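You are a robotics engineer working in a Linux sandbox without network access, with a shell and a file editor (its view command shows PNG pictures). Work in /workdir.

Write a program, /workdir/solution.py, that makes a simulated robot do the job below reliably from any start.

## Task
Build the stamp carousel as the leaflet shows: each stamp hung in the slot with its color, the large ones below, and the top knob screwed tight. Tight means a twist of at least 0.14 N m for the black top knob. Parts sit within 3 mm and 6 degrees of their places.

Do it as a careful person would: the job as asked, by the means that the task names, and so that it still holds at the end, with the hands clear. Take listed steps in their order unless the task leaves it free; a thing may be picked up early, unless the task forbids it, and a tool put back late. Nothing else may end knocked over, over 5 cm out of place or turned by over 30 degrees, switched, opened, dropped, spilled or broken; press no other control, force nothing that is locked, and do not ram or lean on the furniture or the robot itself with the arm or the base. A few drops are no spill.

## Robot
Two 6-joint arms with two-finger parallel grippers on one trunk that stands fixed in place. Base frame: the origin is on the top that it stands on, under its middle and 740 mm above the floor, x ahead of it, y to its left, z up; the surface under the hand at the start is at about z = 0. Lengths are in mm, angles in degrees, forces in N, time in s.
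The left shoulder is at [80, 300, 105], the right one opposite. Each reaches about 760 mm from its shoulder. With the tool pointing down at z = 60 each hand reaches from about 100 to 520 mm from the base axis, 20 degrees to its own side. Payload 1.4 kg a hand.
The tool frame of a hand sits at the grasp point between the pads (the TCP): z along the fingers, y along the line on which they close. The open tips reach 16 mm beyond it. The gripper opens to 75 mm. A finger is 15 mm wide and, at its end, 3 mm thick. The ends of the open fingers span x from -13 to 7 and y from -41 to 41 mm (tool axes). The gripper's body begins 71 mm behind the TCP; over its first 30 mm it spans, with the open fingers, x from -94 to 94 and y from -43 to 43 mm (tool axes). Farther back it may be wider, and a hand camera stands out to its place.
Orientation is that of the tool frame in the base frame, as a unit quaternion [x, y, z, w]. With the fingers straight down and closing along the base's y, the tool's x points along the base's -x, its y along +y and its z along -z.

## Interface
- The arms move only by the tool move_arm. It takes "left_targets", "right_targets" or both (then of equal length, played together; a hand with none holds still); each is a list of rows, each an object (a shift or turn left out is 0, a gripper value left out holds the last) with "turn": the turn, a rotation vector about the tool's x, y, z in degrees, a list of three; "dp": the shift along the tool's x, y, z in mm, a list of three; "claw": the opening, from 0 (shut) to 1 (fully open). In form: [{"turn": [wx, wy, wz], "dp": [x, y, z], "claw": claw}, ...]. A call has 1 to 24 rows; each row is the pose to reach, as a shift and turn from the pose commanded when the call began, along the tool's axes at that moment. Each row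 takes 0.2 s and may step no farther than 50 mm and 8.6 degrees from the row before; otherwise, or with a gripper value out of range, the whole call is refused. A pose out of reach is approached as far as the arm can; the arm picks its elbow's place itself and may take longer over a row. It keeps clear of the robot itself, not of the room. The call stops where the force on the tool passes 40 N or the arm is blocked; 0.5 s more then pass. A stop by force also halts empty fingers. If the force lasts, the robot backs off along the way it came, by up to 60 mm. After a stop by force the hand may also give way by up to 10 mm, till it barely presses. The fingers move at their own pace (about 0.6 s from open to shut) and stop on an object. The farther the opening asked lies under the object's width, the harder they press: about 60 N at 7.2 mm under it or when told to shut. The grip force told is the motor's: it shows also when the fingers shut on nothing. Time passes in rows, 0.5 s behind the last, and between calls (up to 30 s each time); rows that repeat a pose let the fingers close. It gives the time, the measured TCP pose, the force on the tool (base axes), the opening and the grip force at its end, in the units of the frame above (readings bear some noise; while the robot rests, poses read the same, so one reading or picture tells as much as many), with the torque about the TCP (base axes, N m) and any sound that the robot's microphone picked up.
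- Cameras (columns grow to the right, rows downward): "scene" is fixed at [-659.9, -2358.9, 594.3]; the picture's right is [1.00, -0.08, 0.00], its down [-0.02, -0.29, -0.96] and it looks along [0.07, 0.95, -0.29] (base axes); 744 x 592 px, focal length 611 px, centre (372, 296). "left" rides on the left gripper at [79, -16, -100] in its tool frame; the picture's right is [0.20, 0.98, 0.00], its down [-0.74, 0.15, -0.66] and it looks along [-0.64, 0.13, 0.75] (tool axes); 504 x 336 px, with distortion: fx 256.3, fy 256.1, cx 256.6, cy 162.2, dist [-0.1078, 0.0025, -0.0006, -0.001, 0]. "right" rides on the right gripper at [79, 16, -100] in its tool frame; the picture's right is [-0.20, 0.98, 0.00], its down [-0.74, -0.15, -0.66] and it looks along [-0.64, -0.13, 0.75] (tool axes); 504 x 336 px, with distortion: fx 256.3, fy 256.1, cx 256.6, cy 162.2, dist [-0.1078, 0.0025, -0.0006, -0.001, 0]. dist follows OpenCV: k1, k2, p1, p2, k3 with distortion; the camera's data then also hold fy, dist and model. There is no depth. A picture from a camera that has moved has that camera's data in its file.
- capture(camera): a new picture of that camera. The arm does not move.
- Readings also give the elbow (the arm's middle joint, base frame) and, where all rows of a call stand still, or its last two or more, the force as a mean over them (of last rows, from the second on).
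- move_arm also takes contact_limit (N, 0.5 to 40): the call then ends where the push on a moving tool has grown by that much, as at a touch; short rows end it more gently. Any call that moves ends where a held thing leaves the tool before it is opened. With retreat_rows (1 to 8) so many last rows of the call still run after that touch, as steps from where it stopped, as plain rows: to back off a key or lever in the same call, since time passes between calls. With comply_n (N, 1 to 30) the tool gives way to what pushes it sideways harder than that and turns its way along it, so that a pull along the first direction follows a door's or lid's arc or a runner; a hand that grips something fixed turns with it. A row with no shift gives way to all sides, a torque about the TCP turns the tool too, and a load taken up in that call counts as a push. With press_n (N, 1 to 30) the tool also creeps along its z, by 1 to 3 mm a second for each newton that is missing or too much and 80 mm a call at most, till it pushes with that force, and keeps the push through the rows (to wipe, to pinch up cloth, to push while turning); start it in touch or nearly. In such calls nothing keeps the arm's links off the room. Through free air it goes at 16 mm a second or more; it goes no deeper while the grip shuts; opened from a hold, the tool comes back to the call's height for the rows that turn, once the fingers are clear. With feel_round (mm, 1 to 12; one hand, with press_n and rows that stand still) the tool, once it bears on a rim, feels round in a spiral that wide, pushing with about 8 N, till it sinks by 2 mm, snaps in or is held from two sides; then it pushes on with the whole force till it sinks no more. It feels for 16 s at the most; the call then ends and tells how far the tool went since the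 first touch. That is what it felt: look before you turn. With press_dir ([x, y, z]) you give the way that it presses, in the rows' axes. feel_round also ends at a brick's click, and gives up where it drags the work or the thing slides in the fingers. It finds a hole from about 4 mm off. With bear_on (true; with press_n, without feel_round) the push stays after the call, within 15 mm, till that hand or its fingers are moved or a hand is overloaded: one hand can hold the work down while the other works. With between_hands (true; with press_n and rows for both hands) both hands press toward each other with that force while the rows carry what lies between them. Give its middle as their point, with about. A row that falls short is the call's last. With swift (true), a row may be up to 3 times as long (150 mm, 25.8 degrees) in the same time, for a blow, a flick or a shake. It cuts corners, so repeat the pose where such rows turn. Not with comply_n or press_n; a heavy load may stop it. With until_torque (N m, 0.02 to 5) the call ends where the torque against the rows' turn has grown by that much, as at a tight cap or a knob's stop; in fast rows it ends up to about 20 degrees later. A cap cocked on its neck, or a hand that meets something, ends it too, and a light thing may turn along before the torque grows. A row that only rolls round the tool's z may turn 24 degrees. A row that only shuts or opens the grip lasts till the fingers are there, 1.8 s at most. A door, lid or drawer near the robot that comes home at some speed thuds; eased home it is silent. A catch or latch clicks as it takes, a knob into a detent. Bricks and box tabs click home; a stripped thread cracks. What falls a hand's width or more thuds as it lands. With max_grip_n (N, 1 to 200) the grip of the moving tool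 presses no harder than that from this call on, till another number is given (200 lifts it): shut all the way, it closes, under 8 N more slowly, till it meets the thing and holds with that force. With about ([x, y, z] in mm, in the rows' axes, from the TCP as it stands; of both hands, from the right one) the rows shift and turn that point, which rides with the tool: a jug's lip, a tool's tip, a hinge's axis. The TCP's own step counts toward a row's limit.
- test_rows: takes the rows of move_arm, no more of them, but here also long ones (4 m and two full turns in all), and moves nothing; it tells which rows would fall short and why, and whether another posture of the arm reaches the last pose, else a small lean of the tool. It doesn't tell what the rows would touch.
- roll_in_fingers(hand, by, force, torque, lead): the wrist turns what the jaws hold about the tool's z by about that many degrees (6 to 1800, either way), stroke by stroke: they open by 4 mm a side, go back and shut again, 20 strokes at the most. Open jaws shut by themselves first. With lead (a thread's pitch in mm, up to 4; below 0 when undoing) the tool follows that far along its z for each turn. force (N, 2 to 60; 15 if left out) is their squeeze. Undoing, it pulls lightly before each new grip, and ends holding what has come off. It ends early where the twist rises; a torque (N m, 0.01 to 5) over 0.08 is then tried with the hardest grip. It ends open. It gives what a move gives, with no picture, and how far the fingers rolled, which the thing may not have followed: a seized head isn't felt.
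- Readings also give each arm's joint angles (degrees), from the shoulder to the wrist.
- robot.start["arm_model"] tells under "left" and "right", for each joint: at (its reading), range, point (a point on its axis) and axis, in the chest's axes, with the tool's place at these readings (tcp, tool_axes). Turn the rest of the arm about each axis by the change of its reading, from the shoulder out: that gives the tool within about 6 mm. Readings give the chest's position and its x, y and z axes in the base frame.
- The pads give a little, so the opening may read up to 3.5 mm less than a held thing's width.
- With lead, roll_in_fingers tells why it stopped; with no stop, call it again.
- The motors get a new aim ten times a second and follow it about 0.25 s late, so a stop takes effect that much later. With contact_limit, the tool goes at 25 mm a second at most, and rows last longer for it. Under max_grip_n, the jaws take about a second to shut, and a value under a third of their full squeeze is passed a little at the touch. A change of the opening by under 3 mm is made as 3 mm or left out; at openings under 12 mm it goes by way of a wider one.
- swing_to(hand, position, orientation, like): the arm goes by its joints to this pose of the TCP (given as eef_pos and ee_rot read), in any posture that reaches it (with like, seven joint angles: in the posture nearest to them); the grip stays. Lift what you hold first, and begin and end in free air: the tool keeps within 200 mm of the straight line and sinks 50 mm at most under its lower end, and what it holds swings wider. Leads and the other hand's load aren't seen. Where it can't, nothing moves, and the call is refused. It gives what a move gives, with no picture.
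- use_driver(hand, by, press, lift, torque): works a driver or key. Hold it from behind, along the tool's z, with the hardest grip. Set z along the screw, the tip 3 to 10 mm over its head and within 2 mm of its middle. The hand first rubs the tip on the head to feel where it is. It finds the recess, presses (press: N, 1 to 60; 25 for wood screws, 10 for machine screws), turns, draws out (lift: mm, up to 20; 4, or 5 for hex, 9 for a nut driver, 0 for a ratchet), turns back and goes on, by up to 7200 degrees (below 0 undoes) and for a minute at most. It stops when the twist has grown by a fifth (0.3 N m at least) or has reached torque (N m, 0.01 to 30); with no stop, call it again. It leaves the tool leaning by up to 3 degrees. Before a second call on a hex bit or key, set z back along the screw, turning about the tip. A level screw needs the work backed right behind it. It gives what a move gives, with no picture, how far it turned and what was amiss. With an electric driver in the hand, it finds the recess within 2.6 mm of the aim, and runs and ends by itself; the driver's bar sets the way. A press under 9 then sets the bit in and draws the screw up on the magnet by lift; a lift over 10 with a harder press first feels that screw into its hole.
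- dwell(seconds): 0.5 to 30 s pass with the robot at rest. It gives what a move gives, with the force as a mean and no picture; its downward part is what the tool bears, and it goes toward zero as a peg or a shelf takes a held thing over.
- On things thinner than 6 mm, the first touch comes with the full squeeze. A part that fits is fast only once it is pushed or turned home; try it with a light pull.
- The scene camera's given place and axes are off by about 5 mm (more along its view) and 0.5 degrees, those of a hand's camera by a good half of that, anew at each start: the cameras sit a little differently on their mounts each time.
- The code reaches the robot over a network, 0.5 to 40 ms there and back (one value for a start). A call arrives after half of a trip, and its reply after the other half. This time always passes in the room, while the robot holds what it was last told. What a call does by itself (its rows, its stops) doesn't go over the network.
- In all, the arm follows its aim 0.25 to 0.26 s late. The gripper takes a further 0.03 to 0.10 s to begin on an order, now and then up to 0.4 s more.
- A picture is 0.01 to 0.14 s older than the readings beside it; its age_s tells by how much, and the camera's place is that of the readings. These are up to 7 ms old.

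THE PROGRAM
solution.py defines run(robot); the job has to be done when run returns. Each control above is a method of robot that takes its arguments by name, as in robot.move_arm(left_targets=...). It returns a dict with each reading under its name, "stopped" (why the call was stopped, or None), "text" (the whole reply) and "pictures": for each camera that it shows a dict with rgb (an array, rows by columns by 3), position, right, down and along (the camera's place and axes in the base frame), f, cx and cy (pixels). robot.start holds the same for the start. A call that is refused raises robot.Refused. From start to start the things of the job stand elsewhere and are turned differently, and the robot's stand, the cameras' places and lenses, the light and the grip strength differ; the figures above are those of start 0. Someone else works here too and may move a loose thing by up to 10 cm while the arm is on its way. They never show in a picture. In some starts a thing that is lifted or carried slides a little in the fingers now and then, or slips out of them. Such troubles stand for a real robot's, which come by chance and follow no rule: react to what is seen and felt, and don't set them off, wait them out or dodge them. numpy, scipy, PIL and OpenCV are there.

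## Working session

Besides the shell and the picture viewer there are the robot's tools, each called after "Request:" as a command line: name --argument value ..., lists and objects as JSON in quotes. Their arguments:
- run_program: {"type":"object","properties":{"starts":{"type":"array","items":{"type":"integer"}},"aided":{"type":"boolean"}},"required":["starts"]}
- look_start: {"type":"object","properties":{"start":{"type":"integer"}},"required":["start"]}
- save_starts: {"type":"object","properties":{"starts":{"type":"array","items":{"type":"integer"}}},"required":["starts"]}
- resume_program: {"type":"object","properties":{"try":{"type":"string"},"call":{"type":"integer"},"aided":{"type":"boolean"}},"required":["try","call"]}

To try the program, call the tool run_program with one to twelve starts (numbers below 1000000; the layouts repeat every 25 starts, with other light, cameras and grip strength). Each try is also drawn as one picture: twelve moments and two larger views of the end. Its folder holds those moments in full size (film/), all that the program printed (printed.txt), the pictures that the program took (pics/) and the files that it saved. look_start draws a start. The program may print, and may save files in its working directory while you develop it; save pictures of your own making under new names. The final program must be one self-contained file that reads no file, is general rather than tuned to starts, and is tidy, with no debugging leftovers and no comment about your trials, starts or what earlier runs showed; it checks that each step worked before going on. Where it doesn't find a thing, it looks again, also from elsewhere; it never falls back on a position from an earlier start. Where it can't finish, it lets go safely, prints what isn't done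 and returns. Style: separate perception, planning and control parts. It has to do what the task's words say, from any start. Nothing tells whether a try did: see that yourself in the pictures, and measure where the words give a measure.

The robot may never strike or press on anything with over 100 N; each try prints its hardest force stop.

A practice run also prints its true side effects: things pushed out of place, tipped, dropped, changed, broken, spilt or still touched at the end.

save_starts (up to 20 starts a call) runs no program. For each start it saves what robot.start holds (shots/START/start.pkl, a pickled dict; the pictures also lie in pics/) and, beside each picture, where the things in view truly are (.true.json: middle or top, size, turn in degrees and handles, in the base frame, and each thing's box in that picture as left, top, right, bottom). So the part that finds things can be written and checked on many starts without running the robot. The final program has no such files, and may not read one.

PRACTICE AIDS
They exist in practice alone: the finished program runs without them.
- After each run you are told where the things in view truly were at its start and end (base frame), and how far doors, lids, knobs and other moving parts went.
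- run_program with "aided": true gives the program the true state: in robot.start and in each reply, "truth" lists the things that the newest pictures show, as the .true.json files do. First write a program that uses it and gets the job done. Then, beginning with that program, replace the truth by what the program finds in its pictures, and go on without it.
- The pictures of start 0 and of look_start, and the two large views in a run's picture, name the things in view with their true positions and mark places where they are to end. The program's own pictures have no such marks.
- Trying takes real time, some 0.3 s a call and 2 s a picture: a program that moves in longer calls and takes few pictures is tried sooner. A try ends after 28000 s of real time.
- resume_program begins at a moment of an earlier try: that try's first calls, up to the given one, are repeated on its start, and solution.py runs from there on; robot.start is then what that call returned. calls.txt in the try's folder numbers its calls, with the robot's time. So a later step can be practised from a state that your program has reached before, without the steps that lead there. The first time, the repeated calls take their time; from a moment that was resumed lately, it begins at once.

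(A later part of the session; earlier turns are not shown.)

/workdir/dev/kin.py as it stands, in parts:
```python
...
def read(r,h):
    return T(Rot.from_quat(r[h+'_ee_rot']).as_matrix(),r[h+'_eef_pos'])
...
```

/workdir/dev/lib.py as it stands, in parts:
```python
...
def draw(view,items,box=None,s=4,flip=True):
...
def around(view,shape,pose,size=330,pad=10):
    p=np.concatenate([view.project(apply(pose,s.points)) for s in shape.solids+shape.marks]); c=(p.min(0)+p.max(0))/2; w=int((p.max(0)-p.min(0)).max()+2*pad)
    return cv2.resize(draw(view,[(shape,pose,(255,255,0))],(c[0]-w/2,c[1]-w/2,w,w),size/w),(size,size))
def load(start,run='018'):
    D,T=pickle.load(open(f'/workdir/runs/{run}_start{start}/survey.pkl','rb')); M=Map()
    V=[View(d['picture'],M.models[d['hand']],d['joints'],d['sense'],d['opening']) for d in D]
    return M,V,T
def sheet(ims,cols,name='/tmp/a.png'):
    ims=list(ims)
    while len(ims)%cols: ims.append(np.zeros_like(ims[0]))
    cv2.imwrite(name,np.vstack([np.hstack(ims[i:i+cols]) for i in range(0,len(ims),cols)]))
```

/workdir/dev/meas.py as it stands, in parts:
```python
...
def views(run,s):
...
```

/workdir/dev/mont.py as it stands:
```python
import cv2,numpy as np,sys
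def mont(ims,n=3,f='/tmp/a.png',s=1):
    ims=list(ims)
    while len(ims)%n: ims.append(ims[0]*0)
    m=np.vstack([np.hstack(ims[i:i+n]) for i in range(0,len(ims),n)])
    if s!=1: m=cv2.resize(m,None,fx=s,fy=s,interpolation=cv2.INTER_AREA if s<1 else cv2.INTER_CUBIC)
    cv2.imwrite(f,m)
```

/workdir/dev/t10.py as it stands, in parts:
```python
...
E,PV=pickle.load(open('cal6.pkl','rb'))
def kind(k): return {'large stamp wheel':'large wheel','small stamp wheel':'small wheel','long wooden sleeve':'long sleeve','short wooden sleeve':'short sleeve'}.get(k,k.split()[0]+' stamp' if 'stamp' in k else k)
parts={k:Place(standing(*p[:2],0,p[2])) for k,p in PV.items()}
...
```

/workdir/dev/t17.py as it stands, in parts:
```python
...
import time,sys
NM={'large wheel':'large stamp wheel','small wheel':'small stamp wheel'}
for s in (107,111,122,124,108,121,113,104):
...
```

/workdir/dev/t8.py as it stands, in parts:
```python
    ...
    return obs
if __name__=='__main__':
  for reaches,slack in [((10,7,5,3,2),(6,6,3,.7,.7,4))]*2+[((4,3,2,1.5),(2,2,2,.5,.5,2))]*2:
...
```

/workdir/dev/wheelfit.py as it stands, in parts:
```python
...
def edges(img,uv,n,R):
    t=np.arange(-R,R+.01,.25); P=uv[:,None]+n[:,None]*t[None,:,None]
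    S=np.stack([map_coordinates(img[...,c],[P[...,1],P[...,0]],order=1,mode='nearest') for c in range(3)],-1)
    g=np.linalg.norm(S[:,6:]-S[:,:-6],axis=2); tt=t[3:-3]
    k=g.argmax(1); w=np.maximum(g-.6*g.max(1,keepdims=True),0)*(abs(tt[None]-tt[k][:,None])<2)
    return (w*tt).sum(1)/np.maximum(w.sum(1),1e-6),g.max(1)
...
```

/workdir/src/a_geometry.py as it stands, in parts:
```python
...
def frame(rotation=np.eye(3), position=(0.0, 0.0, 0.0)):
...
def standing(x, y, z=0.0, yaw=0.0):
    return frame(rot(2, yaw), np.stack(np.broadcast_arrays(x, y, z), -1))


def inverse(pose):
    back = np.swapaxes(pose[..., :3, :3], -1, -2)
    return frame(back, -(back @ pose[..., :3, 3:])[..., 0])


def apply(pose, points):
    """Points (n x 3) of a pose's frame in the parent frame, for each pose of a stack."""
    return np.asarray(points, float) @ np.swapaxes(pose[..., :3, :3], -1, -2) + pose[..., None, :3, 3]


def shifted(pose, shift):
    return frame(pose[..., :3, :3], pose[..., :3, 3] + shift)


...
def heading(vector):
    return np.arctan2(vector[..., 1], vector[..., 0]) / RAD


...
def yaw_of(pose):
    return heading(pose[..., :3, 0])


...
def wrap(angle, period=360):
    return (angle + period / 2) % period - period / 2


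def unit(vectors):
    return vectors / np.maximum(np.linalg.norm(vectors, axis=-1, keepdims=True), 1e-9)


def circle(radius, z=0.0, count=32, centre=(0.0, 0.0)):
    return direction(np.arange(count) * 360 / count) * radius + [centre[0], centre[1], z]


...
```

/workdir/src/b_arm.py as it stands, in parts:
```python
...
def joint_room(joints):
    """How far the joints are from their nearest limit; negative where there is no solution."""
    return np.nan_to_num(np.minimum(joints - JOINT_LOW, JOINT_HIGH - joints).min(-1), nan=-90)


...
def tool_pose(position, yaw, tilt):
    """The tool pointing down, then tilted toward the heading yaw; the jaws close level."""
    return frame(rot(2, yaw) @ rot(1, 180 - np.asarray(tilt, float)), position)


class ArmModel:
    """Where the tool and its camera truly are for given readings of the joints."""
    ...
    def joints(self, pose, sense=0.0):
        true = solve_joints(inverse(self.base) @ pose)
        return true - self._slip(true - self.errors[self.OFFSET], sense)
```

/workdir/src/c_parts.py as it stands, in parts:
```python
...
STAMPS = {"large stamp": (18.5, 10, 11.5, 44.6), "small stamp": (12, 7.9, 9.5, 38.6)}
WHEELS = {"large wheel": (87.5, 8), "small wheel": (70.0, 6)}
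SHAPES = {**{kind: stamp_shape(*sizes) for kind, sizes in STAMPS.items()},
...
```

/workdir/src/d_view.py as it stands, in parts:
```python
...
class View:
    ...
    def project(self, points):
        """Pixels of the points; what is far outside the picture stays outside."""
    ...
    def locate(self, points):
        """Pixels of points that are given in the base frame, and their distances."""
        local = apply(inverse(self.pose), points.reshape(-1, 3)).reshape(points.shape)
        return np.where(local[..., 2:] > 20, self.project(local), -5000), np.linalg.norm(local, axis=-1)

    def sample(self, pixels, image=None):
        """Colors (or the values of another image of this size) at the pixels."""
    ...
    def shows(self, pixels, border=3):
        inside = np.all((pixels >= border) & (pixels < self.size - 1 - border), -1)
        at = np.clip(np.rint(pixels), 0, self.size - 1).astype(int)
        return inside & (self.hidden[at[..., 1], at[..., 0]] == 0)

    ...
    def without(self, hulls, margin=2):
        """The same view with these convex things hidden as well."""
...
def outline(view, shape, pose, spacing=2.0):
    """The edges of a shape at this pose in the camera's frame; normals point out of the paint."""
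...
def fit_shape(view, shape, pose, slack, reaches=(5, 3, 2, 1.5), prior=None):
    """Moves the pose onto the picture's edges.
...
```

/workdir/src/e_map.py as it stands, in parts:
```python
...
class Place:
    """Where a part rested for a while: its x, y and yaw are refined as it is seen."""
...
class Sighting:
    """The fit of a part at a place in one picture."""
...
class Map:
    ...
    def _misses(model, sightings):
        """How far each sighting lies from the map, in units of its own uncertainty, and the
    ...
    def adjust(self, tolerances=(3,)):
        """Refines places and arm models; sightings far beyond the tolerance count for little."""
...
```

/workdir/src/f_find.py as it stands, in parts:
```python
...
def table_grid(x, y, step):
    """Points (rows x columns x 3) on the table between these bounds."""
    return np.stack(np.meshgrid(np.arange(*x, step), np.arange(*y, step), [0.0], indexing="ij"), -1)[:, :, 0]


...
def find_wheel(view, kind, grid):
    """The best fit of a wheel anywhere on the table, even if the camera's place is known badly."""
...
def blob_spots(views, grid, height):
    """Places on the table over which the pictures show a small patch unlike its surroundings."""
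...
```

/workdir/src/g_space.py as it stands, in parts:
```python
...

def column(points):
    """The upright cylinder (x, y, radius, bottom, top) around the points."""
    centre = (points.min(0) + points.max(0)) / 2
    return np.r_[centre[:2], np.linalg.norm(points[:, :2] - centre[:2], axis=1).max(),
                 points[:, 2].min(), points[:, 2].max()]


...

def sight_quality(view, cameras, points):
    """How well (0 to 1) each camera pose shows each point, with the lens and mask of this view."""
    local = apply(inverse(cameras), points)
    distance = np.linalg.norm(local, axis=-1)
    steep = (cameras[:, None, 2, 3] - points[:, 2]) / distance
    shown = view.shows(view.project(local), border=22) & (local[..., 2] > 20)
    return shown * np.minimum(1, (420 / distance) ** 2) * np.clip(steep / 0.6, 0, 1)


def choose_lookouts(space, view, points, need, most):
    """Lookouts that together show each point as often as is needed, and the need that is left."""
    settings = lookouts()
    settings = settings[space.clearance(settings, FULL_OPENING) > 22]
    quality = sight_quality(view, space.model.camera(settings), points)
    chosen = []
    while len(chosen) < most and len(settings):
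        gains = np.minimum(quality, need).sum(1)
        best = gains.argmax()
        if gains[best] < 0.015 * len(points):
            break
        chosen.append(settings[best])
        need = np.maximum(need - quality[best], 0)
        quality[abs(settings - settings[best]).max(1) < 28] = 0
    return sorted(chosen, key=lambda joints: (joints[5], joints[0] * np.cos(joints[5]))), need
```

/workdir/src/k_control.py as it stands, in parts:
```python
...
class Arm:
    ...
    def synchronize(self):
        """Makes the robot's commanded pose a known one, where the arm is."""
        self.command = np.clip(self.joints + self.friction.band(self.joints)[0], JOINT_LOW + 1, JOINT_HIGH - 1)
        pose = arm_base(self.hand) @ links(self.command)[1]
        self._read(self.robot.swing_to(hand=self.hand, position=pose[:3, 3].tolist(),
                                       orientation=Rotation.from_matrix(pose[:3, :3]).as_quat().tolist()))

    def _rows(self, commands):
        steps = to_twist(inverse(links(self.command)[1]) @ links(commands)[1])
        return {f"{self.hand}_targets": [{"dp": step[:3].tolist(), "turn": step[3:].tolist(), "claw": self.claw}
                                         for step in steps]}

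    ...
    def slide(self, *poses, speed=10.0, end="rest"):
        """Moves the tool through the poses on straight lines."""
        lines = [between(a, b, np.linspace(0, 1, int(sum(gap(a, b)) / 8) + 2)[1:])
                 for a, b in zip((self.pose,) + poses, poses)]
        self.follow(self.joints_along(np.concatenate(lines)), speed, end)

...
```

```bash
cd /workdir; cat >> src/f_find.py <<'EOF'


class Part:
    """A part of the kit: where it is and what has been seen of its colors."""

    def __init__(self, kind, place):
        self.kind, self.shape, self.place = kind, SHAPES[kind], place
        self.color, self.dots, self.fitted = None, None, False

    @property
    def pose(self):
        return self.place.pose

    @property
    def hulls(self):
        return [apply(self.pose, points) for points in self.shape.bulk]


class Scene:
    """The parts that were found, and the pictures that still show the table as it is."""

    def __init__(self):
        self.map, self.parts, self.views = Map(), [], []

    def of_kind(self, kind):
        return [part for part in self.parts if part.kind == kind]

    def unblocked(self, view, centre, ignore=None):
        """The view without the parts that stand in front of this point."""
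        camera = view.pose
        reach = np.linalg.norm(centre[:2] - camera[:2, 3])
        hulls = [hull for part in self.parts if part is not ignore for hull in part.hulls
                 if np.linalg.norm(part.pose[:2, 3] - camera[:2, 3]) < reach and hull[:, 2].max() > centre[2] + 6]
        return view.without([apply(inverse(camera), hull) for hull in hulls])

    def best_views(self, views, point, count):
        merits = np.array([sight_quality(view, view.pose[None], point[None], 12)[0, 0]
                           / np.linalg.norm(view.pose[:3, 3] - point) for view in views])
        return [views[index] for index in np.argsort(-merits)[:count] if merits[index] > 3e-4]

    def sight(self, view, part, slack=3.0, least=0.7):
        """Fits a part near its place in one picture, and keeps a good fit for the map."""
        pose = inverse(view.pose) @ part.pose
        if not view.shows(view.project(pose[:3, 3]), border=-30) or not 30 < pose[2, 3] < 750:
            return None
        wide = np.clip(slack * view.focal[0] / pose[2, 3], 3, 9)
        fit = fit_shape(self.unblocked(view, part.pose[:3, 3], part), part.shape, pose,
                        (slack, slack, slack / 2, 0.6, 0.6, 4), (wide, 0.6 * wide, 2, 1.5))
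        if fit.support > least and fit.samples > 30:
            self.map.sightings.append(Sighting(view, fit, part.place))
        return fit

    def trial(self, kind, poses, views):
        """How well the pictures agree on a part of this kind near one of the poses, and its pose."""
        shape, supports = SHAPES[kind], []
        for view in views:
            slack = (2, 2, 1, 0.3, 0.3, 3) if supports else (5, 5, 0.7, 0.3, 0.3, 15)
            fits = [fit_shape(view, shape, inverse(view.pose) @ pose, slack, (3, 1.5) if supports else (5, 3, 1.5))
                    for pose in poses]
            fit = max(fits, key=lambda fit: fit.support * (fit.samples > 20))
            if fit.samples > 20:
                supports.append(fit.support)
                pose = view.pose @ fit.pose
                poses = [standing(*pose[:2, 3], 0, yaw_of(pose))]
                if np.mean(supports) < 0.45:
                    break
        return np.sum(supports) / (len(supports) + 0.15), poses[0], supports
EOF
python - <<'EOF'
p='/workdir/src/g_space.py'; s=open(p).read()
i=s.index('def sight_quality'); j=s.index('def choose_lookouts')
f=s[i:j].replace("points):","points, border=22):").replace("border=22) &","border) &"); s=s[:i]+s[j:]; open(p,'w').write(s)
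p='/workdir/src/f_find.py'; s=open(p).read(); s=s.replace('class Part:',f+'class Part:'); open(p,'w').write(s)
EOF
cd dev; cat > t18.py <<'EOF'
from lib import *
import time,sys
NM={'large wheel':'large stamp wheel','small wheel':'small stamp wheel'}
def kind_of(n):
    if 'wheel' in n: return n.replace(' stamp','')
    if n.endswith('stamp'): return n.split()[0]+' stamp'
    if 'sleeve' in n: return n.replace(' wooden','')
    return {'brass collar':'collar','black top knob':'knob','carousel foot':'foot'}.get(n)
def calib(s):
    M,V,T=load(s); S=Scene(); S.map=M; S.views=V; grid=table_grid((-40,640),(-700,1100),5)
    for k,(R,n) in WHEELS.items():
        part=None
        for v in V:
            f=find_wheel(v,k,grid)
            if f is None or f.support<.8 or f.samples<120: continue
            if part is None: part=Part(k,Place(v.pose@f.pose)); S.parts.append(part)
            turn=yaw_of(part.pose)-yaw_of(v.pose@f.pose)
            f=fit_shape(v,SHAPES[k],f.pose@standing(0,0,0,turn-wrap(turn,360/n)),(15,15,25,4,4,6),(2,1.5))
            M.sightings.append(Sighting(v,f,part.place))
    M.adjust((300,100,30,10,3,3))
    a=np.array([p.pose[:2,3] for p in S.parts]); b=np.array([T[NM[p.kind]]['centre'][:2] for p in S.parts])
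    G=standing(*a.mean(0),0,heading(a[0]-a[1])-heading(b[0]-b[1]))@standing(*-b.mean(0))
    T={n:(apply(G,[t['centre']])[0]*[1,1,0],t['yaw']+yaw_of(G)) for n,t in T.items() if kind_of(n)}
    return S,T
if __name__=='__main__':
  for s in map(int,sys.argv[1:]):
    S,T=calib(s); V=S.views
    print(s,[np.round(np.linalg.norm(Map._misses(m,[x for x in S.map.sightings if x.model is m])[0],axis=1),1) for m in S.map.models.values()])
    y=np.mean([p.pose[1,3] for p in S.parts]); grid=table_grid((0,560),(y-560,y+560),3); t=time.time()
    for k in SHAPES:
        if k in WHEELS or k=='foot': continue
        t=time.time(); sp=blob_spots(V,grid,SHAPES[k].middle); t1=time.time()-t; out=[]; miss={n for n in T if kind_of(n)==k}
        for i,p in enumerate(sp):
            if any(np.hypot(*(p-w.pose[:3,3])[:2])<WHEELS[w.kind][0] for w in S.parts): continue
            vs=S.best_views(V,p+SHAPES[k].middle*UP,3)
            sc,P,su=S.trial(k,[standing(*p,a) for a in (range(0,180,36) if k in STAMPS else [0])],vs)
            n=min(T,key=lambda n:np.linalg.norm(T[n][0]-P[:3,3])); d=np.linalg.norm(T[n][0]-P[:3,3]); ok=d<8 and kind_of(n)==k
            if ok: miss.discard(n)
            if ok or sc>.55: out.append((-sc,f"{sc:.2f}({len(su)})"+(f"#{i}" if ok else f"![{n[:7] if d<25 else P[:2,3].round()}]")))
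        print(' ',k,len(sp),round(t1,1),round(time.time()-t,1),' '.join(o for _,o in sorted(out)),'MISS' if miss else '',miss or '')
EOF
python t18.py 107 111 122
```

```text
107 [array([1. , 0.7, 1.2, 0.8, 1.6, 1.1, 0.9, 0.8, 0.2, 1.1, 1.1, 1.1, 0.7, 0.9, 1. ]), array([0.4, 0.3])]
  large stamp 128 0.4 4.4 0.81(3)#10 0.80(3)#4 0.78(3)#3 0.71(3)#1 0.71(3)#0 0.69(3)#7 0.69(3)#2 0.66(3)#11  
  small stamp 128 0.4 4.5 0.85(3)#1 0.78(3)#14 0.74(3)#15 0.72(3)#5 0.55(3)![large t] 0.52(3)#9 0.50(2)#11  
  long sleeve 126 0.4 2.3 0.35(2)#9  
  short sleeve 113 0.4 2.0 0.74(3)#0  
  collar 139 0.4 2.3 0.60(3)![small r] MISS {'brass collar'}
  knob 124 0.4 2.1  MISS {'black top knob'}
111 [array([0.5, 0.5, 1.9, 1.5, 1. , 0.9, 1.1]), array([1.3, 1.4, 2.1, 1.7, 2.7, 1.2, 1. , 1.3, 0.9, 3.5, 1.2, 2.8])]
  large stamp 124 0.4 4.7 0.83(3)#0 0.80(3)#13 0.78(3)#7 0.77(3)#3 0.74(3)#12 0.65(3)#15 0.64(3)#5 0.64(3)#6  
  small stamp 128 0.5 4.4 0.79(3)#0 0.73(3)#7 0.72(3)#18 0.70(3)#3 0.63(3)#9 0.38(1)#5  
  long sleeve 140 0.4 2.2 0.91(3)#5 0.66(3)![large r] 0.64(3)![large p]  
  short sleeve 132 0.4 2.0 0.37(2)#1  
  collar 162 0.4 2.5 0.84(3)#8  
  knob 140 0.4 2.2   
122 [array([0.7, 2.5, 2.1, 0.8, 1.4, 1.6, 2.3, 0.9, 1.9, 2.3, 4.7]), array([0.5, 1. , 0.5, 1. ])]
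  large stamp 146 0.4 5.1 0.79(3)#9 0.71(3)#2 0.70(3)#4 0.68(3)#1 0.65(3)#10 0.63(3)#5 0.59(3)#11 MISS {'large orange stamp'}
  small stamp 142 0.4 4.7 0.85(3)#4 0.78(3)#13 0.70(3)#8 0.63(3)#10 0.49(3)#6 0.33(1)#1  
  long sleeve 143 0.4 2.3 0.89(3)#1  
  short sleeve 141 0.4 2.3 0.33(2)#8  
  collar 185 0.4 3.0  MISS {'brass collar'}
  knob 154 0.5 2.6 0.58(2)![[344. 231.]] MISS {'black top knob'}
```

```bash
cd /workdir/dev; cat > t19.py <<'EOF'
from t18 import *
ims=[]
for s,names in ((107,['long wooden sleeve','brass collar','black top knob','small black stamp']),(111,['short wooden sleeve']),(122,['large orange stamp','brass collar','black top knob','short wooden sleeve','small blue stamp'])):
    S,T=calib(s)
    for n in names:
        k=kind_of(n); p,y=T[n]; vs=S.best_views(S.views,p+SHAPES[k].middle*UP,4); row=[]
        for v in vs:
            P=inverse(v.pose)@standing(*p,y); f=fit_shape(v,SHAPES[k],P,(3,3,1,.3,.3,3),(4,2,1.5)); im=around(v,SHAPES[k],P,190,8); cv2.putText(im,f'{f.support:.2f} {f.samples} {np.linalg.norm(P[:3,3]):.0f}',(3,14),0,.5,(255,255,255)); row.append(im)
        ims+=row+[np.zeros((190,190,3),np.uint8)]*(4-len(row))
sheet(ims,8)
EOF
python t19.py
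```

```text
(no output)
```

View /tmp/a.png

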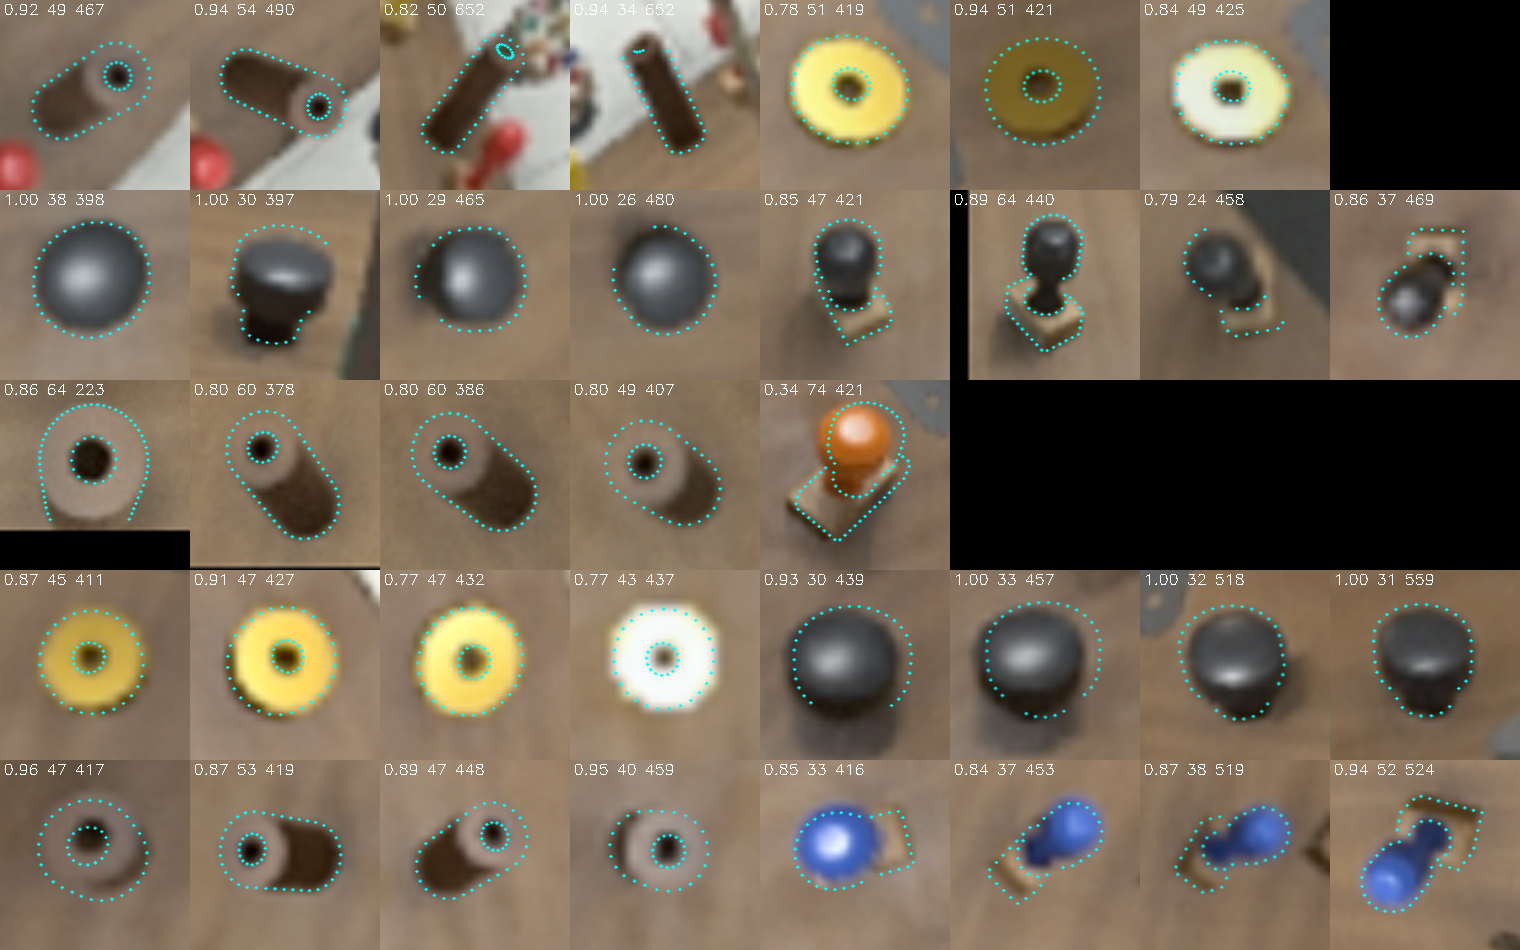

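```bash
cd /workdir; python - <<'EOF'
p='/workdir/src/f_find.py'; s=open(p).read()
i=s.index('    def trial(self')
s=s[:i]
s=s.replace('class Part:','''def align(views, shape, poses, reach):
    """Of these poses, each shifted over the table by up to reach, the one that best meets edges."""
    shifts = box(*[np.linspace(-reach, reach, int(reach) + 1)] * 2, [0])
    total, weight = np.zeros((2, len(poses), len(shifts)))
    for view in views:
        back = inverse(view.pose)
        for number, pose in enumerate(poses):
            line = outline(view, shape, back @ pose, spacing=3)
            if len(line.points) > 10:
                middle = apply(back @ pose, line.points).mean(0)
                pixels = line.pixels + (view.project(middle + shifts @ back[:3, :3].T) - view.project(middle))[:, None]
                step = view.sample(pixels + 1.2 * line.normals) - view.sample(pixels - 1.2 * line.normals)
                contrast, shown = np.linalg.norm(step, axis=-1), view.shows(pixels)
                total[number] += np.sum(shown * contrast / (contrast + 25), 1)
                weight[number] += shown.sum(1)
    number, best = np.unravel_index(np.argmax(total / (weight + 10)), total.shape)
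    return shifted(poses[number], shifts[best]), total[number, best] / (weight[number, best] + 10)


def trial(views, kind, pose):
    """How well the pictures agree on a part of this kind near the pose, and the better pose."""
    shape = SHAPES[kind]
    pose, merit = align(views, shape, [pose], 14)
    if kind in STAMPS:
        pose, merit = align(views, shape, pose @ standing(0, 0, 0, np.arange(0, 180, 15)), 4)
    fits = [fit_shape(view, shape, inverse(view.pose) @ pose, (1.5, 1.5, 1, 0.3, 0.3, 5), (3, 2, 1.5)) for view in views]
    return sum(fit.support * min(fit.samples, 50) for fit in fits) / (sum(min(fit.samples, 50) for fit in fits) + 8), pose, merit


class Part:''')
open(p,'w').write(s)
p='/workdir/dev/t18.py'; s=open(p).read()
s=s.replace("enumerate(sp):","enumerate(sp[:45]):").replace("sc,P,su=S.trial(k,[standing(*p,a) for a in (range(0,180,36) if k in STAMPS else [0])],vs)","sc,P,su=trial([S.unblocked(v,p) for v in vs],k,standing(*p))").replace("({len(su)})","({su:.2f})").replace("sc>.55","sc>.62").replace("miss or '')","[(n,np.linalg.norm(sp-T[n][0],axis=1).min().round(),np.linalg.norm(sp-T[n][0],axis=1).argmin()) for n in miss] or '')")
open(p,'w').write(s)
EOF
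cd dev; python t18.py 107 111 122 | sed 's/np\.[a-z0-9]*//g'
```

```text
107 [array([1. , 0.7, 1.2, 0.8, 1.6, 1.1, 0.9, 0.8, 0.2, 1.1, 1.1, 1.1, 0.7, 0.9, 1. ]), array([0.4, 0.3])]
  large stamp 128 0.5 3.0 0.82(0.57)#10 0.80(0.65)#4 0.78(0.51)#11 0.75(0.58)#3 0.75(0.60)#7 0.72(0.60)#0 0.72(0.58)#2 0.69(0.59)#1  
  small stamp 128 0.4 2.7 0.80(0.61)#1 0.73(0.58)#15 0.68(0.57)#5 0.67(0.56)#14 0.64(0.51)#11 0.48(0.47)#9  
  long sleeve 126 0.4 1.4 0.83(0.63)#9  
  short sleeve 113 0.4 1.3 0.76(0.57)#0  
  collar 139 0.4 1.1 0.80(0.68)#11  
  knob 124 0.4 1.2 0.92(0.61)#11  
111 [array([0.5, 0.5, 1.9, 1.5, 1. , 0.9, 1.1]), array([1.3, 1.4, 2.1, 1.7, 2.7, 1.2, 1. , 1.3, 0.9, 3.5, 1.2, 2.8])]
  large stamp 124 0.4 3.5 0.83(0.58)#0 0.80(0.64)#5 0.80(0.52)#13 0.78(0.59)#3 0.77(0.60)#7 0.75(0.53)#12 0.69(0.56)#6 0.67(0.58)#15  
  small stamp 128 0.4 3.1 0.78(0.57)#5 0.77(0.58)#7 0.77(0.56)#0 0.77(0.53)#18 0.70(0.62)#3 0.60(0.55)#9  
  long sleeve 140 0.4 1.5 0.91(0.62)#5 0.68(0.54)![large r] 0.62(0.45)![large p]  
  short sleeve 132 0.4 1.4 0.77(0.55)#1 0.65(0.44)![long wo] 0.64(0.56)![large r]  
  collar 162 0.4 1.2 0.83(0.64)#8  
  knob 140 0.4 1.4 0.87(0.50)![[ 477. -278.]]  
122 [array([0.7, 2.5, 2.1, 0.8, 1.4, 1.6, 2.3, 0.9, 1.9, 2.3, 4.7]), array([0.5, 1. , 0.5, 1. ])]
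  large stamp 146 0.4 3.5 0.78(0.56)#10 0.78(0.57)#9 0.75(0.56)#4 0.73(0.57)#2 0.67(0.57)#1 0.66(0.60)#11 0.66(0.59)#5 MISS [('large orange stamp', (13.0), (24))]
  small stamp 142 0.4 3.7 0.81(0.58)#4 0.80(0.57)#1 0.76(0.56)#13 0.72(0.58)#10 0.70(0.57)#6 0.66(0.56)#8  
  long sleeve 143 0.5 1.7 0.90(0.64)#1  
  short sleeve 141 0.4 1.6 0.84(0.58)#8 0.64(0.46)![long wo]  
  collar 185 0.5 1.3 0.78(0.75)#16  
  knob 154 0.5 1.5 0.91(0.59)#20  
```

```bash
cd /workdir/dev; cat > t20.py <<'EOF'
from t18 import *
import collections
L=collections.defaultdict(list); C=collections.defaultdict(list); D=collections.defaultdict(list)
for s in (107,111,122,124,108,121,113,104):
    S,T=calib(s)
    for n,(p,y) in T.items():
        k=kind_of(n)
        if k in STAMPS: S.parts.append(Part(k,Place(standing(*p,y)))); S.parts[-1].color=n.split()[1]
    for v in S.views:
        for p in S.parts: S.sight(v,p,5)
    S.map.adjust((10,3,3))
    for p in S.parts:
        if p.kind not in STAMPS: continue
        hl,hw,hr,hb=STAMPS[p.kind]; cs=[]; ev=[]
        for v in S.best_views(S.views,p.pose[:3,3]+30*UP,6):
            u=S.unblocked(v,p.pose[:3,3],p); px,_=v.locate(apply(p.pose,box(*[(-.4*hr,0,.4*hr)]*2,(hb+5,hb+10)))); ok=u.shows(px)
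            if ok.all(): cs.append(np.median(v.sample(px),0))
            u=u.without([apply(inverse(v.pose)@p.pose,p.shape.solids[-1].points)],0)
            eye=(inverse(p.pose)@v.pose)[:3,3]; sd=np.sign(eye[1]); cos=abs(unit(eye)[1])
            px,d=v.locate(apply(p.pose,box(np.linspace(-.75,.75,9)*hl,[sd*hw],(6,8.5,11)))); ok=u.shows(px)
            if ok.mean()>.6:
                c=v.sample(px)[ok].mean(0); w=v.sample(v.locate(apply(p.pose,box((-.8*hl,.8*hl),np.array([-.5,.5])*hw,[15.3])))[0]); w=np.median(w,0)
                size=cos*256/d.mean()*10
                L[(p.kind,sd<0,min(int(size),4))].append((c[2]/c[0],c[2]/c[0]-w[2]/w[0]))
        C[p.color].append(np.median(cs,0))
for k in sorted(L): a=np.array(L[k]); print(k,len(a),np.percentile(a[:,0],[0,10,50,90,100]),np.percentile(a[:,1],[0,10,50,90,100]))
for k in C:
    a=np.array(C[k]); h=cv2.cvtColor(a[None].astype(np.float32)/255,cv2.COLOR_RGB2HSV)[0]; print(k,np.median(a,0),'hue',np.percentile((h[:,0]+10)%360-10,[0,50,100]),'sat',np.percentile(h[:,1],[0,50,100]))
EOF
python t20.py 2>&1 | sed 's/np\.//g'
```

```text
('large stamp', False_, 0) 36 [0.44 0.47 0.56 0.65 0.91] [-0.58 -0.24  0.    0.14  0.21]
('large stamp', False_, 1) 55 [0.34 0.41 0.51 0.58 0.64] [-0.49 -0.26 -0.09  0.04  0.18]
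('large stamp', False_, 2) 35 [0.32 0.37 0.42 0.51 0.59] [-0.26 -0.21 -0.11 -0.04  0.  ]
('large stamp', False_, 3) 20 [0.35 0.37 0.43 0.49 0.5 ] [-0.22 -0.19 -0.1  -0.05 -0.05]
('large stamp', False_, 4) 2 [0.26 0.28 0.36 0.43 0.45] [-0.31 -0.28 -0.2  -0.11 -0.09]
('large stamp', True_, 0) 53 [0.43 0.5  0.59 0.69 1.  ] [-0.48 -0.28 -0.    0.13  0.22]
('large stamp', True_, 1) 46 [0.5  0.56 0.62 0.7  0.75] [-0.17 -0.07  0.07  0.18  0.28]
('large stamp', True_, 2) 33 [0.53 0.56 0.67 0.76 0.78] [-0.04 -0.01  0.14  0.22  0.29]
('large stamp', True_, 3) 20 [0.6  0.63 0.7  0.79 0.84] [-0.02 -0.    0.2   0.26  0.33]
('large stamp', True_, 4) 5 [0.62 0.64 0.74 0.74 0.74] [-0.01  0.07  0.17  0.26  0.26]
('small stamp', False_, 0) 28 [0.32 0.48 0.57 0.61 0.69] [-0.35 -0.26 -0.01  0.12  0.21]
('small stamp', False_, 1) 54 [0.34 0.42 0.51 0.57 0.6 ] [-0.44 -0.22 -0.05  0.07  0.14]
('small stamp', False_, 2) 37 [0.31 0.36 0.41 0.48 0.52] [-0.3  -0.26 -0.15 -0.04  0.03]
('small stamp', False_, 3) 11 [0.32 0.37 0.4  0.46 0.53] [-0.19 -0.18 -0.13 -0.03 -0.02]
('small stamp', True_, 0) 28 [0.39 0.48 0.57 0.68 0.86] [-0.68 -0.1   0.03  0.14  0.23]
('small stamp', True_, 1) 37 [0.51 0.53 0.65 0.71 0.76] [-0.07 -0.01  0.07  0.16  0.39]
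('small stamp', True_, 2) 29 [0.51 0.57 0.69 0.78 0.81] [-0.04 -0.    0.07  0.19  0.28]
('small stamp', True_, 3) 10 [0.6  0.62 0.75 0.79 0.8 ] [-0.02  0.07  0.16  0.22  0.26]
red [177.61  50.02  43.08] hue [0.44 3.32 4.81] sat [0.65 0.76 0.79]
blue [ 55.69  84.34 182.14] hue [223.22 225.24 226.46] sat [0.54 0.66 0.73]
yellow [211.1  174.74  40.86] hue [44.5  48.37 58.18] sat [0.54 0.8  0.86]
purple [112.05  66.1  157.53] hue [268.56 276.78 284.63] sat [0.47 0.55 0.63]
green [ 67.04 139.12  64.8 ] hue [111.97 116.76 125.68] sat [0.47 0.55 0.58]
pink [229.01 146.05 176.89] hue [ -9.71 336.23 349.08] sat [0.2  0.37 0.44]
teal [ 49.51 165.2  159.61] hue [171.12 175.43 182.48] sat [0.66 0.7  0.73]
orange [210.76 110.24  36.42] hue [23.16 25.56 32.48] sat [0.29 0.82 0.88]
black [40.16 40.29 39.15] hue [  8.19  37.95 275.32] sat [0.04 0.07 0.15]
```

```bash
cd /workdir/dev; cat > t21.py <<'EOF'
from t18 import *
def mosaic(V,x=(-60,800),y=(-650,1150),step=1.8):
    g=table_grid(x,y,step); acc=[]
    for v in V:
        px,d=v.locate(g); ok=v.shows(px)&(d<800); c=v.sample(px); c[~ok]=np.nan; acc.append(c)
    import warnings; warnings.simplefilter('ignore')
    im=np.nan_to_num(np.nanmedian(acc,0)).astype(np.uint8)[::-1,::-1,::-1].copy()
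    for xx in range(0,x[1],100): r=int((x[1]-xx)/step); im[r,::4]=255; cv2.putText(im,str(xx),(0,r),0,.4,(0,255,255))
    for yy in range(-600,y[1],100): c=int((y[1]-yy)/step); im[::4,c]=255; cv2.putText(im,str(yy),(c,12),0,.4,(0,255,255))
    return im
if __name__=='__main__':
    sheet([mosaic(calib(s)[0].views) for s in (111,107,121,108)],2)
EOF
python t21.py
```

```text
(no output)
```

View /tmp/a.png

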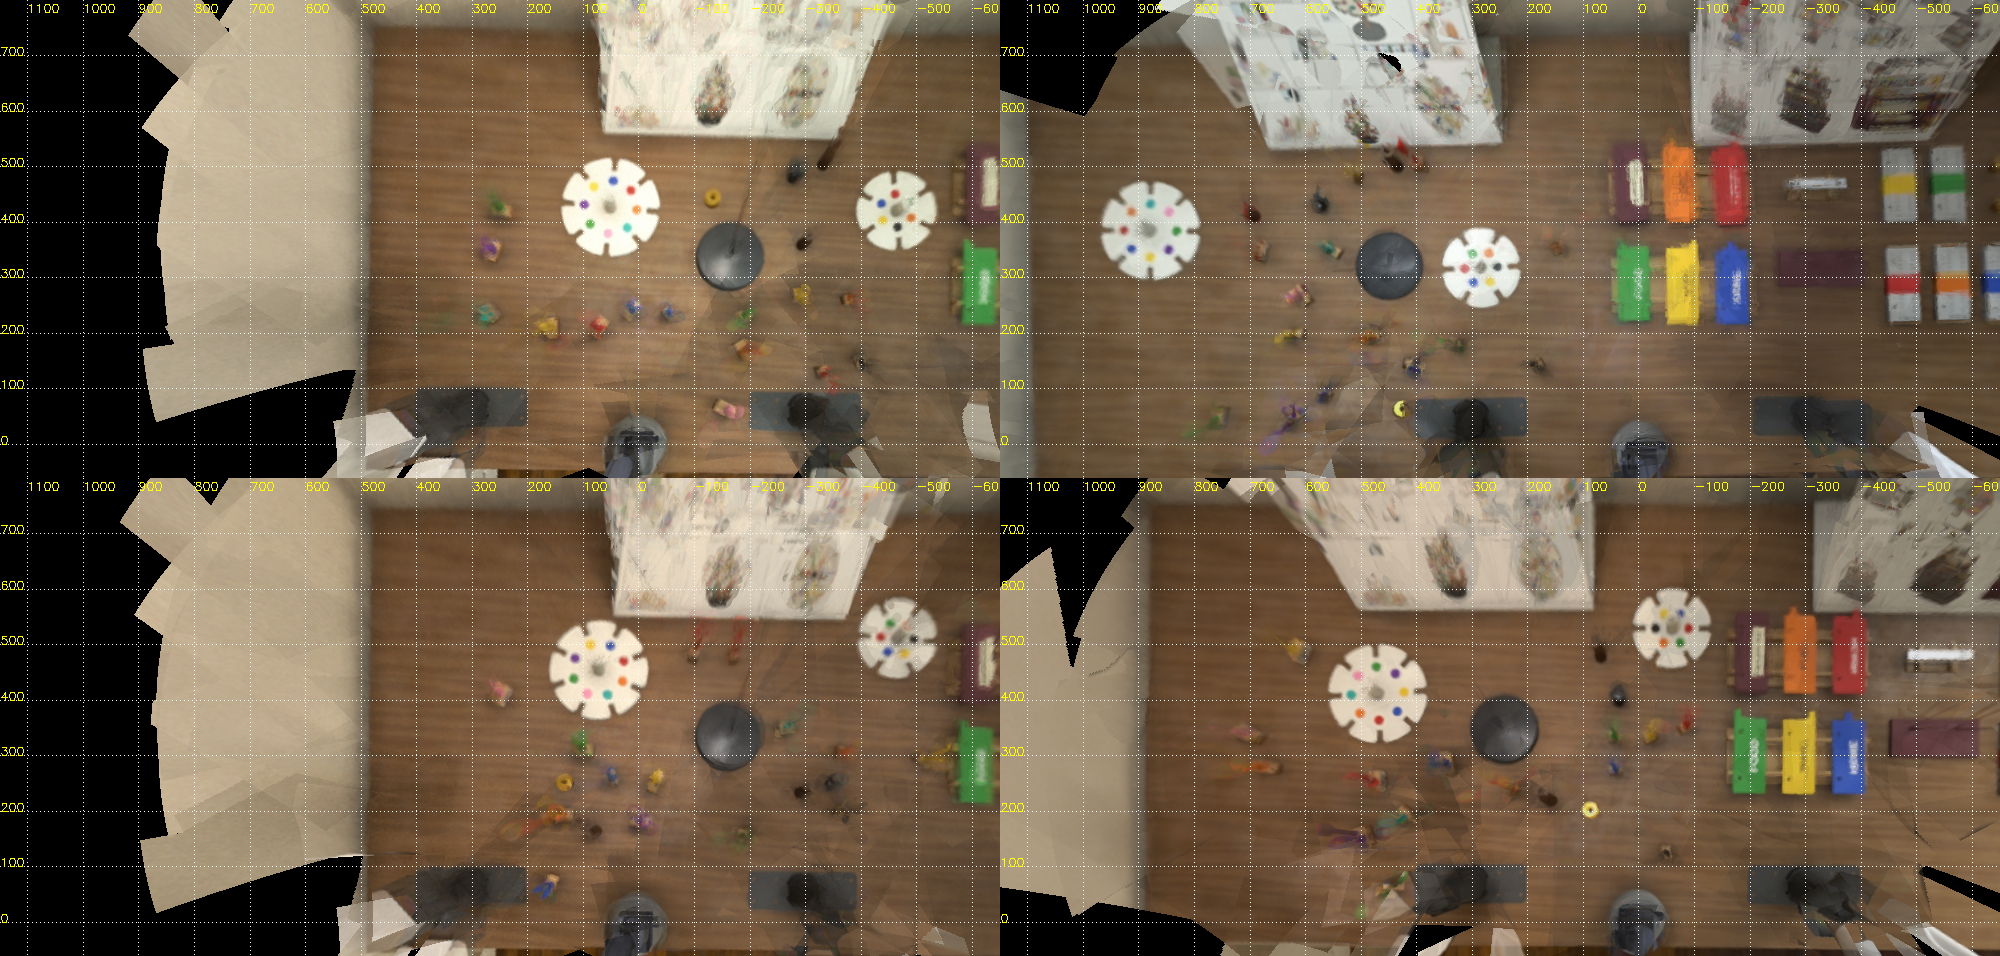

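```bash
cd /workdir; cat > solution.py <<'EOF'
import sys
sys.path.insert(0,'/workdir/dev')
from rec import *
def run(robot):
    a=Arm(robot,'right',ArmModel('right',np.zeros(30))); out=[]
    a.synchronize(); a.claw=34/75; a.slide(tool_pose([300,-300,200],0,20),speed=25)
    def test(q):
        r=robot.test_rows(**a._rows(np.linspace(a.command,q,5)[1:])); out.append((q,r['text'])); return r
    first=True
    for p in ([136,-300,53],[165,-300,53]):
      for t in range(-60,46,15):
        line=''
        for y in range(-140,141,20):
            q=a.model.joints(tool_pose(p,y,t)@frame(position=[-1,0,-9]))
            if joint_room(q)<1: line+=' .'; continue
            r=test(q)
            if first: print({k:v for k,v in r.items()}); first=False
            line+=' B' if 'body' in r['text'] else ' ?' if 'short by' in r['text'] else ' o'
        print(p[0],f'{t:4d}',line)
    pickle.dump(out,open('tests.pkl','wb'))
    for t in list({x[1][:60]:x[1] for x in out}.values())[:5]: print(t[:400])
EOF
cd dev; cat > t22.py <<'EOF'
from t18 import *
S,T=calib(107); ims=[]
for i in (5,7,19,4):
    v=S.views[i]; im=draw(v,[],s=1.5,flip=False)
    for lean,c in ((20,(255,0,0)),(30,(0,255,0)),(40,(0,0,255))):
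        for y in (245,668):
            for p in v.locate(np.array([[538+h*np.sin(lean*RAD),y,h*np.cos(lean*RAD)] for h in np.arange(0,301,20)]))[0]: cv2.circle(im,tuple((p*1.5).astype(int)),2,c,-1)
    ims.append(im[::-1,::-1])
sheet(ims,2)
EOF
python t22.py
```

```text
(no output)
```

Request:
run_program --starts '[6]' --aided true

```text
start 6: the program ran to its end; ended at 10 s after 187 calls; force stops 0; side effects: none; picture: runs/019_start6/film.png
truly, at the start (base frame, mm): long wooden sleeve middle [389.0, -147.0, 33.0], turned -24.0 degrees; large stamp wheel middle [454.0, 260.0, 15.0], turned -80.0 degrees; large red stamp middle [286.0, 144.0, 32.0], turned 24.0 degrees; large blue stamp middle [277.0, 347.0, 32.0], turned 88.0 degrees; large purple stamp middle [188.0, 199.0, 32.0], turned 134.0 degrees; large green stamp middle [417.0, 412.0, 32.0], turned 13.0 degrees; large pink stamp middle [180.0, 258.0, 32.0], turned 84.0 degrees; large orange stamp middle [215.0, 81.0, 32.0], turned -63.0 degrees; short wooden sleeve middle [460.0, 92.0, 23.0], turned 71.0 degrees; small stamp wheel middle [454.0, -294.0, 15.0], turned -5.0 degrees; small black stamp middle [226.0, -165.0, 29.0], turned 141.0 degrees; small orange stamp middle [486.0, -47.0, 29.0], turned -144.0 degrees; small green stamp middle [140.0, -298.0, 29.0], turned -172.0 degrees; small red stamp middle [279.0, -108.0, 29.0], turned 112.0 degrees; small blue stamp middle [159.0, -49.0, 29.0], turned -54.0 degrees; small yellow stamp middle [340.0, -104.0, 29.0], turned -54.0 degrees
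truly, at the end (base frame, mm): long wooden sleeve middle [389.0, -147.0, 33.0], turned -24.0 degrees; large stamp wheel middle [454.0, 260.0, 15.0], turned -80.0 degrees; large red stamp middle [286.0, 144.0, 32.0], turned 24.0 degrees; large blue stamp middle [277.0, 347.0, 32.0], turned 88.0 degrees; large purple stamp middle [188.0, 199.0, 32.0], turned 134.0 degrees; large green stamp middle [417.0, 412.0, 32.0], turned 13.0 degrees; large pink stamp middle [180.0, 258.0, 32.0], turned 84.0 degrees; large orange stamp middle [215.0, 81.0, 32.0], turned -63.0 degrees; short wooden sleeve middle [460.0, 92.0, 23.0], turned 71.0 degrees; small stamp wheel middle [454.0, -294.0, 15.0], turned -5.0 degrees; small black stamp middle [226.0, -165.0, 29.0], turned 141.0 degrees; small orange stamp middle [486.0, -47.0, 29.0], turned -144.0 degrees; small green stamp middle [140.0, -298.0, 29.0], turned -172.0 degrees; small red stamp middle [279.0, -108.0, 29.0], turned 112.0 degrees; small blue stamp middle [159.0, -49.0, 29.0], turned -54.0 degrees; small yellow stamp middle [340.0, -104.0, 29.0], turned -54.0 degrees
, 'yaw': 13.0, 'tilt': 0, 'foot_top_z': [0.0, 64.0]}, {'name': 'large pink stamp', 'centre': [180.0, 258.0, 32.0], 'size': [38.0, 23.0, 64.0], 'yaw': 84.0, 'tilt': 0, 'foot_top_z': [0.0, 64.0]}, {'name': 'large orange stamp', 'centre': [215.0, 81.0, 32.0], 'size': [38.0, 23.0, 64.0], 'yaw': -63.0, 'tilt': 0, 'foot_top_z': [0.0, 64.0]}, {'name': 'short wooden sleeve', 'centre': [460.0, 92.0, 23.0], 'size': [22.0, 22.0, 45.0], 'yaw': 71.0, 'tilt': 0, 'foot_top_z': [0.0, 45.0]}, {'name': 'small stamp wheel', 'centre': [454.0, -294.0, 15.0], 'size': [139.0, 140.0, 30.0], 'yaw': -5.0, 'tilt': 0, 'foot_top_z': [0.0, 30.0]}, {'name': 'small black stamp', 'centre':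 [226.0, -165.0, 29.0], 'size': [25.0, 19.0, 58.0], 'yaw': 141.0, 'tilt': 0, 'foot_top_z': [0.0, 58.0]}, {'name': 'small orange stamp', 'centre': [486.0, -47.0, 29.0], 'size': [25.0, 19.0, 58.0], 'yaw': -144.0, 'tilt': 0, 'foot_top_z': [0.0, 58.0]}, {'name': 'small green stamp', 'centre': [140.0, -298.0, 29.0], 'size': [25.0, 19.0, 58.0], 'yaw': -172.0, 'tilt': 0, 'foot_top_z': [0.0, 58.0]}, {'name': 'small red stamp', 'centre': [279.0, -108.0, 29.0], 'size': [25.0, 19.0, 58.0], 'yaw': 112.0, 'tilt': 0, 'foot_top_z': [0.0, 58.0]}, {'name': 'small blue stamp', 'centre': [159.0, -49.0, 29.0], 'size': [25.0, 19.0, 58.0], 'yaw': -54.0, 'tilt': 0, 'foot_top_z': [0.0, 58.0]}, {'name': 'small yellow stamp', 'centre': [340.0, -104.0, 29.0], 'size': [25.0, 19.0, 58.0], 'yaw': -54.0, 'tilt': 0, 'foot_top_z': [0.0, 58.0]}], 'pictures': {}}
136  -60  B B B o o o o o o o B B B B B
136  -45  B B B B o o o o o B B B B B B
136  -30  B B B B B o o B B B B B B B B
136  -15  B B B B B B o B B B B B B B B
136    0  . B B B B B B B B B B B B B .
136   15  . . B B B B B B B B B B B . .
136   30  . . . . B B B B B B B . . . .
136   45  . . . . . . . . . . . . . . .
165  -60  B B o o o o . . . o o o o B B
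165  -45  B B o o o o o o o o o o o B B
165  -30  B B o o o o o o o o o o o B B
165  -15  B B B o o o o o B o o o o B B
165    0  . B B B o o o B B B o o B B .
165   15  . . o B B o B B B B B B o . .
165   30  . . . B B B B B B B B B . . .
165   45  . . . . . B B . B B . . . . .
right hand would fall short: row 3, 4 (row 3: the arm would meet the robot's body; short by 25.0 mm and 5.0 degrees; no clear posture reaches the last pose from here)
right hand would fall short: row 4 (row 4: the arm would meet the robot's body; short by 33.0 mm and 13.0 degrees; no clear posture reaches the last pose from here)
every row is in reach
```

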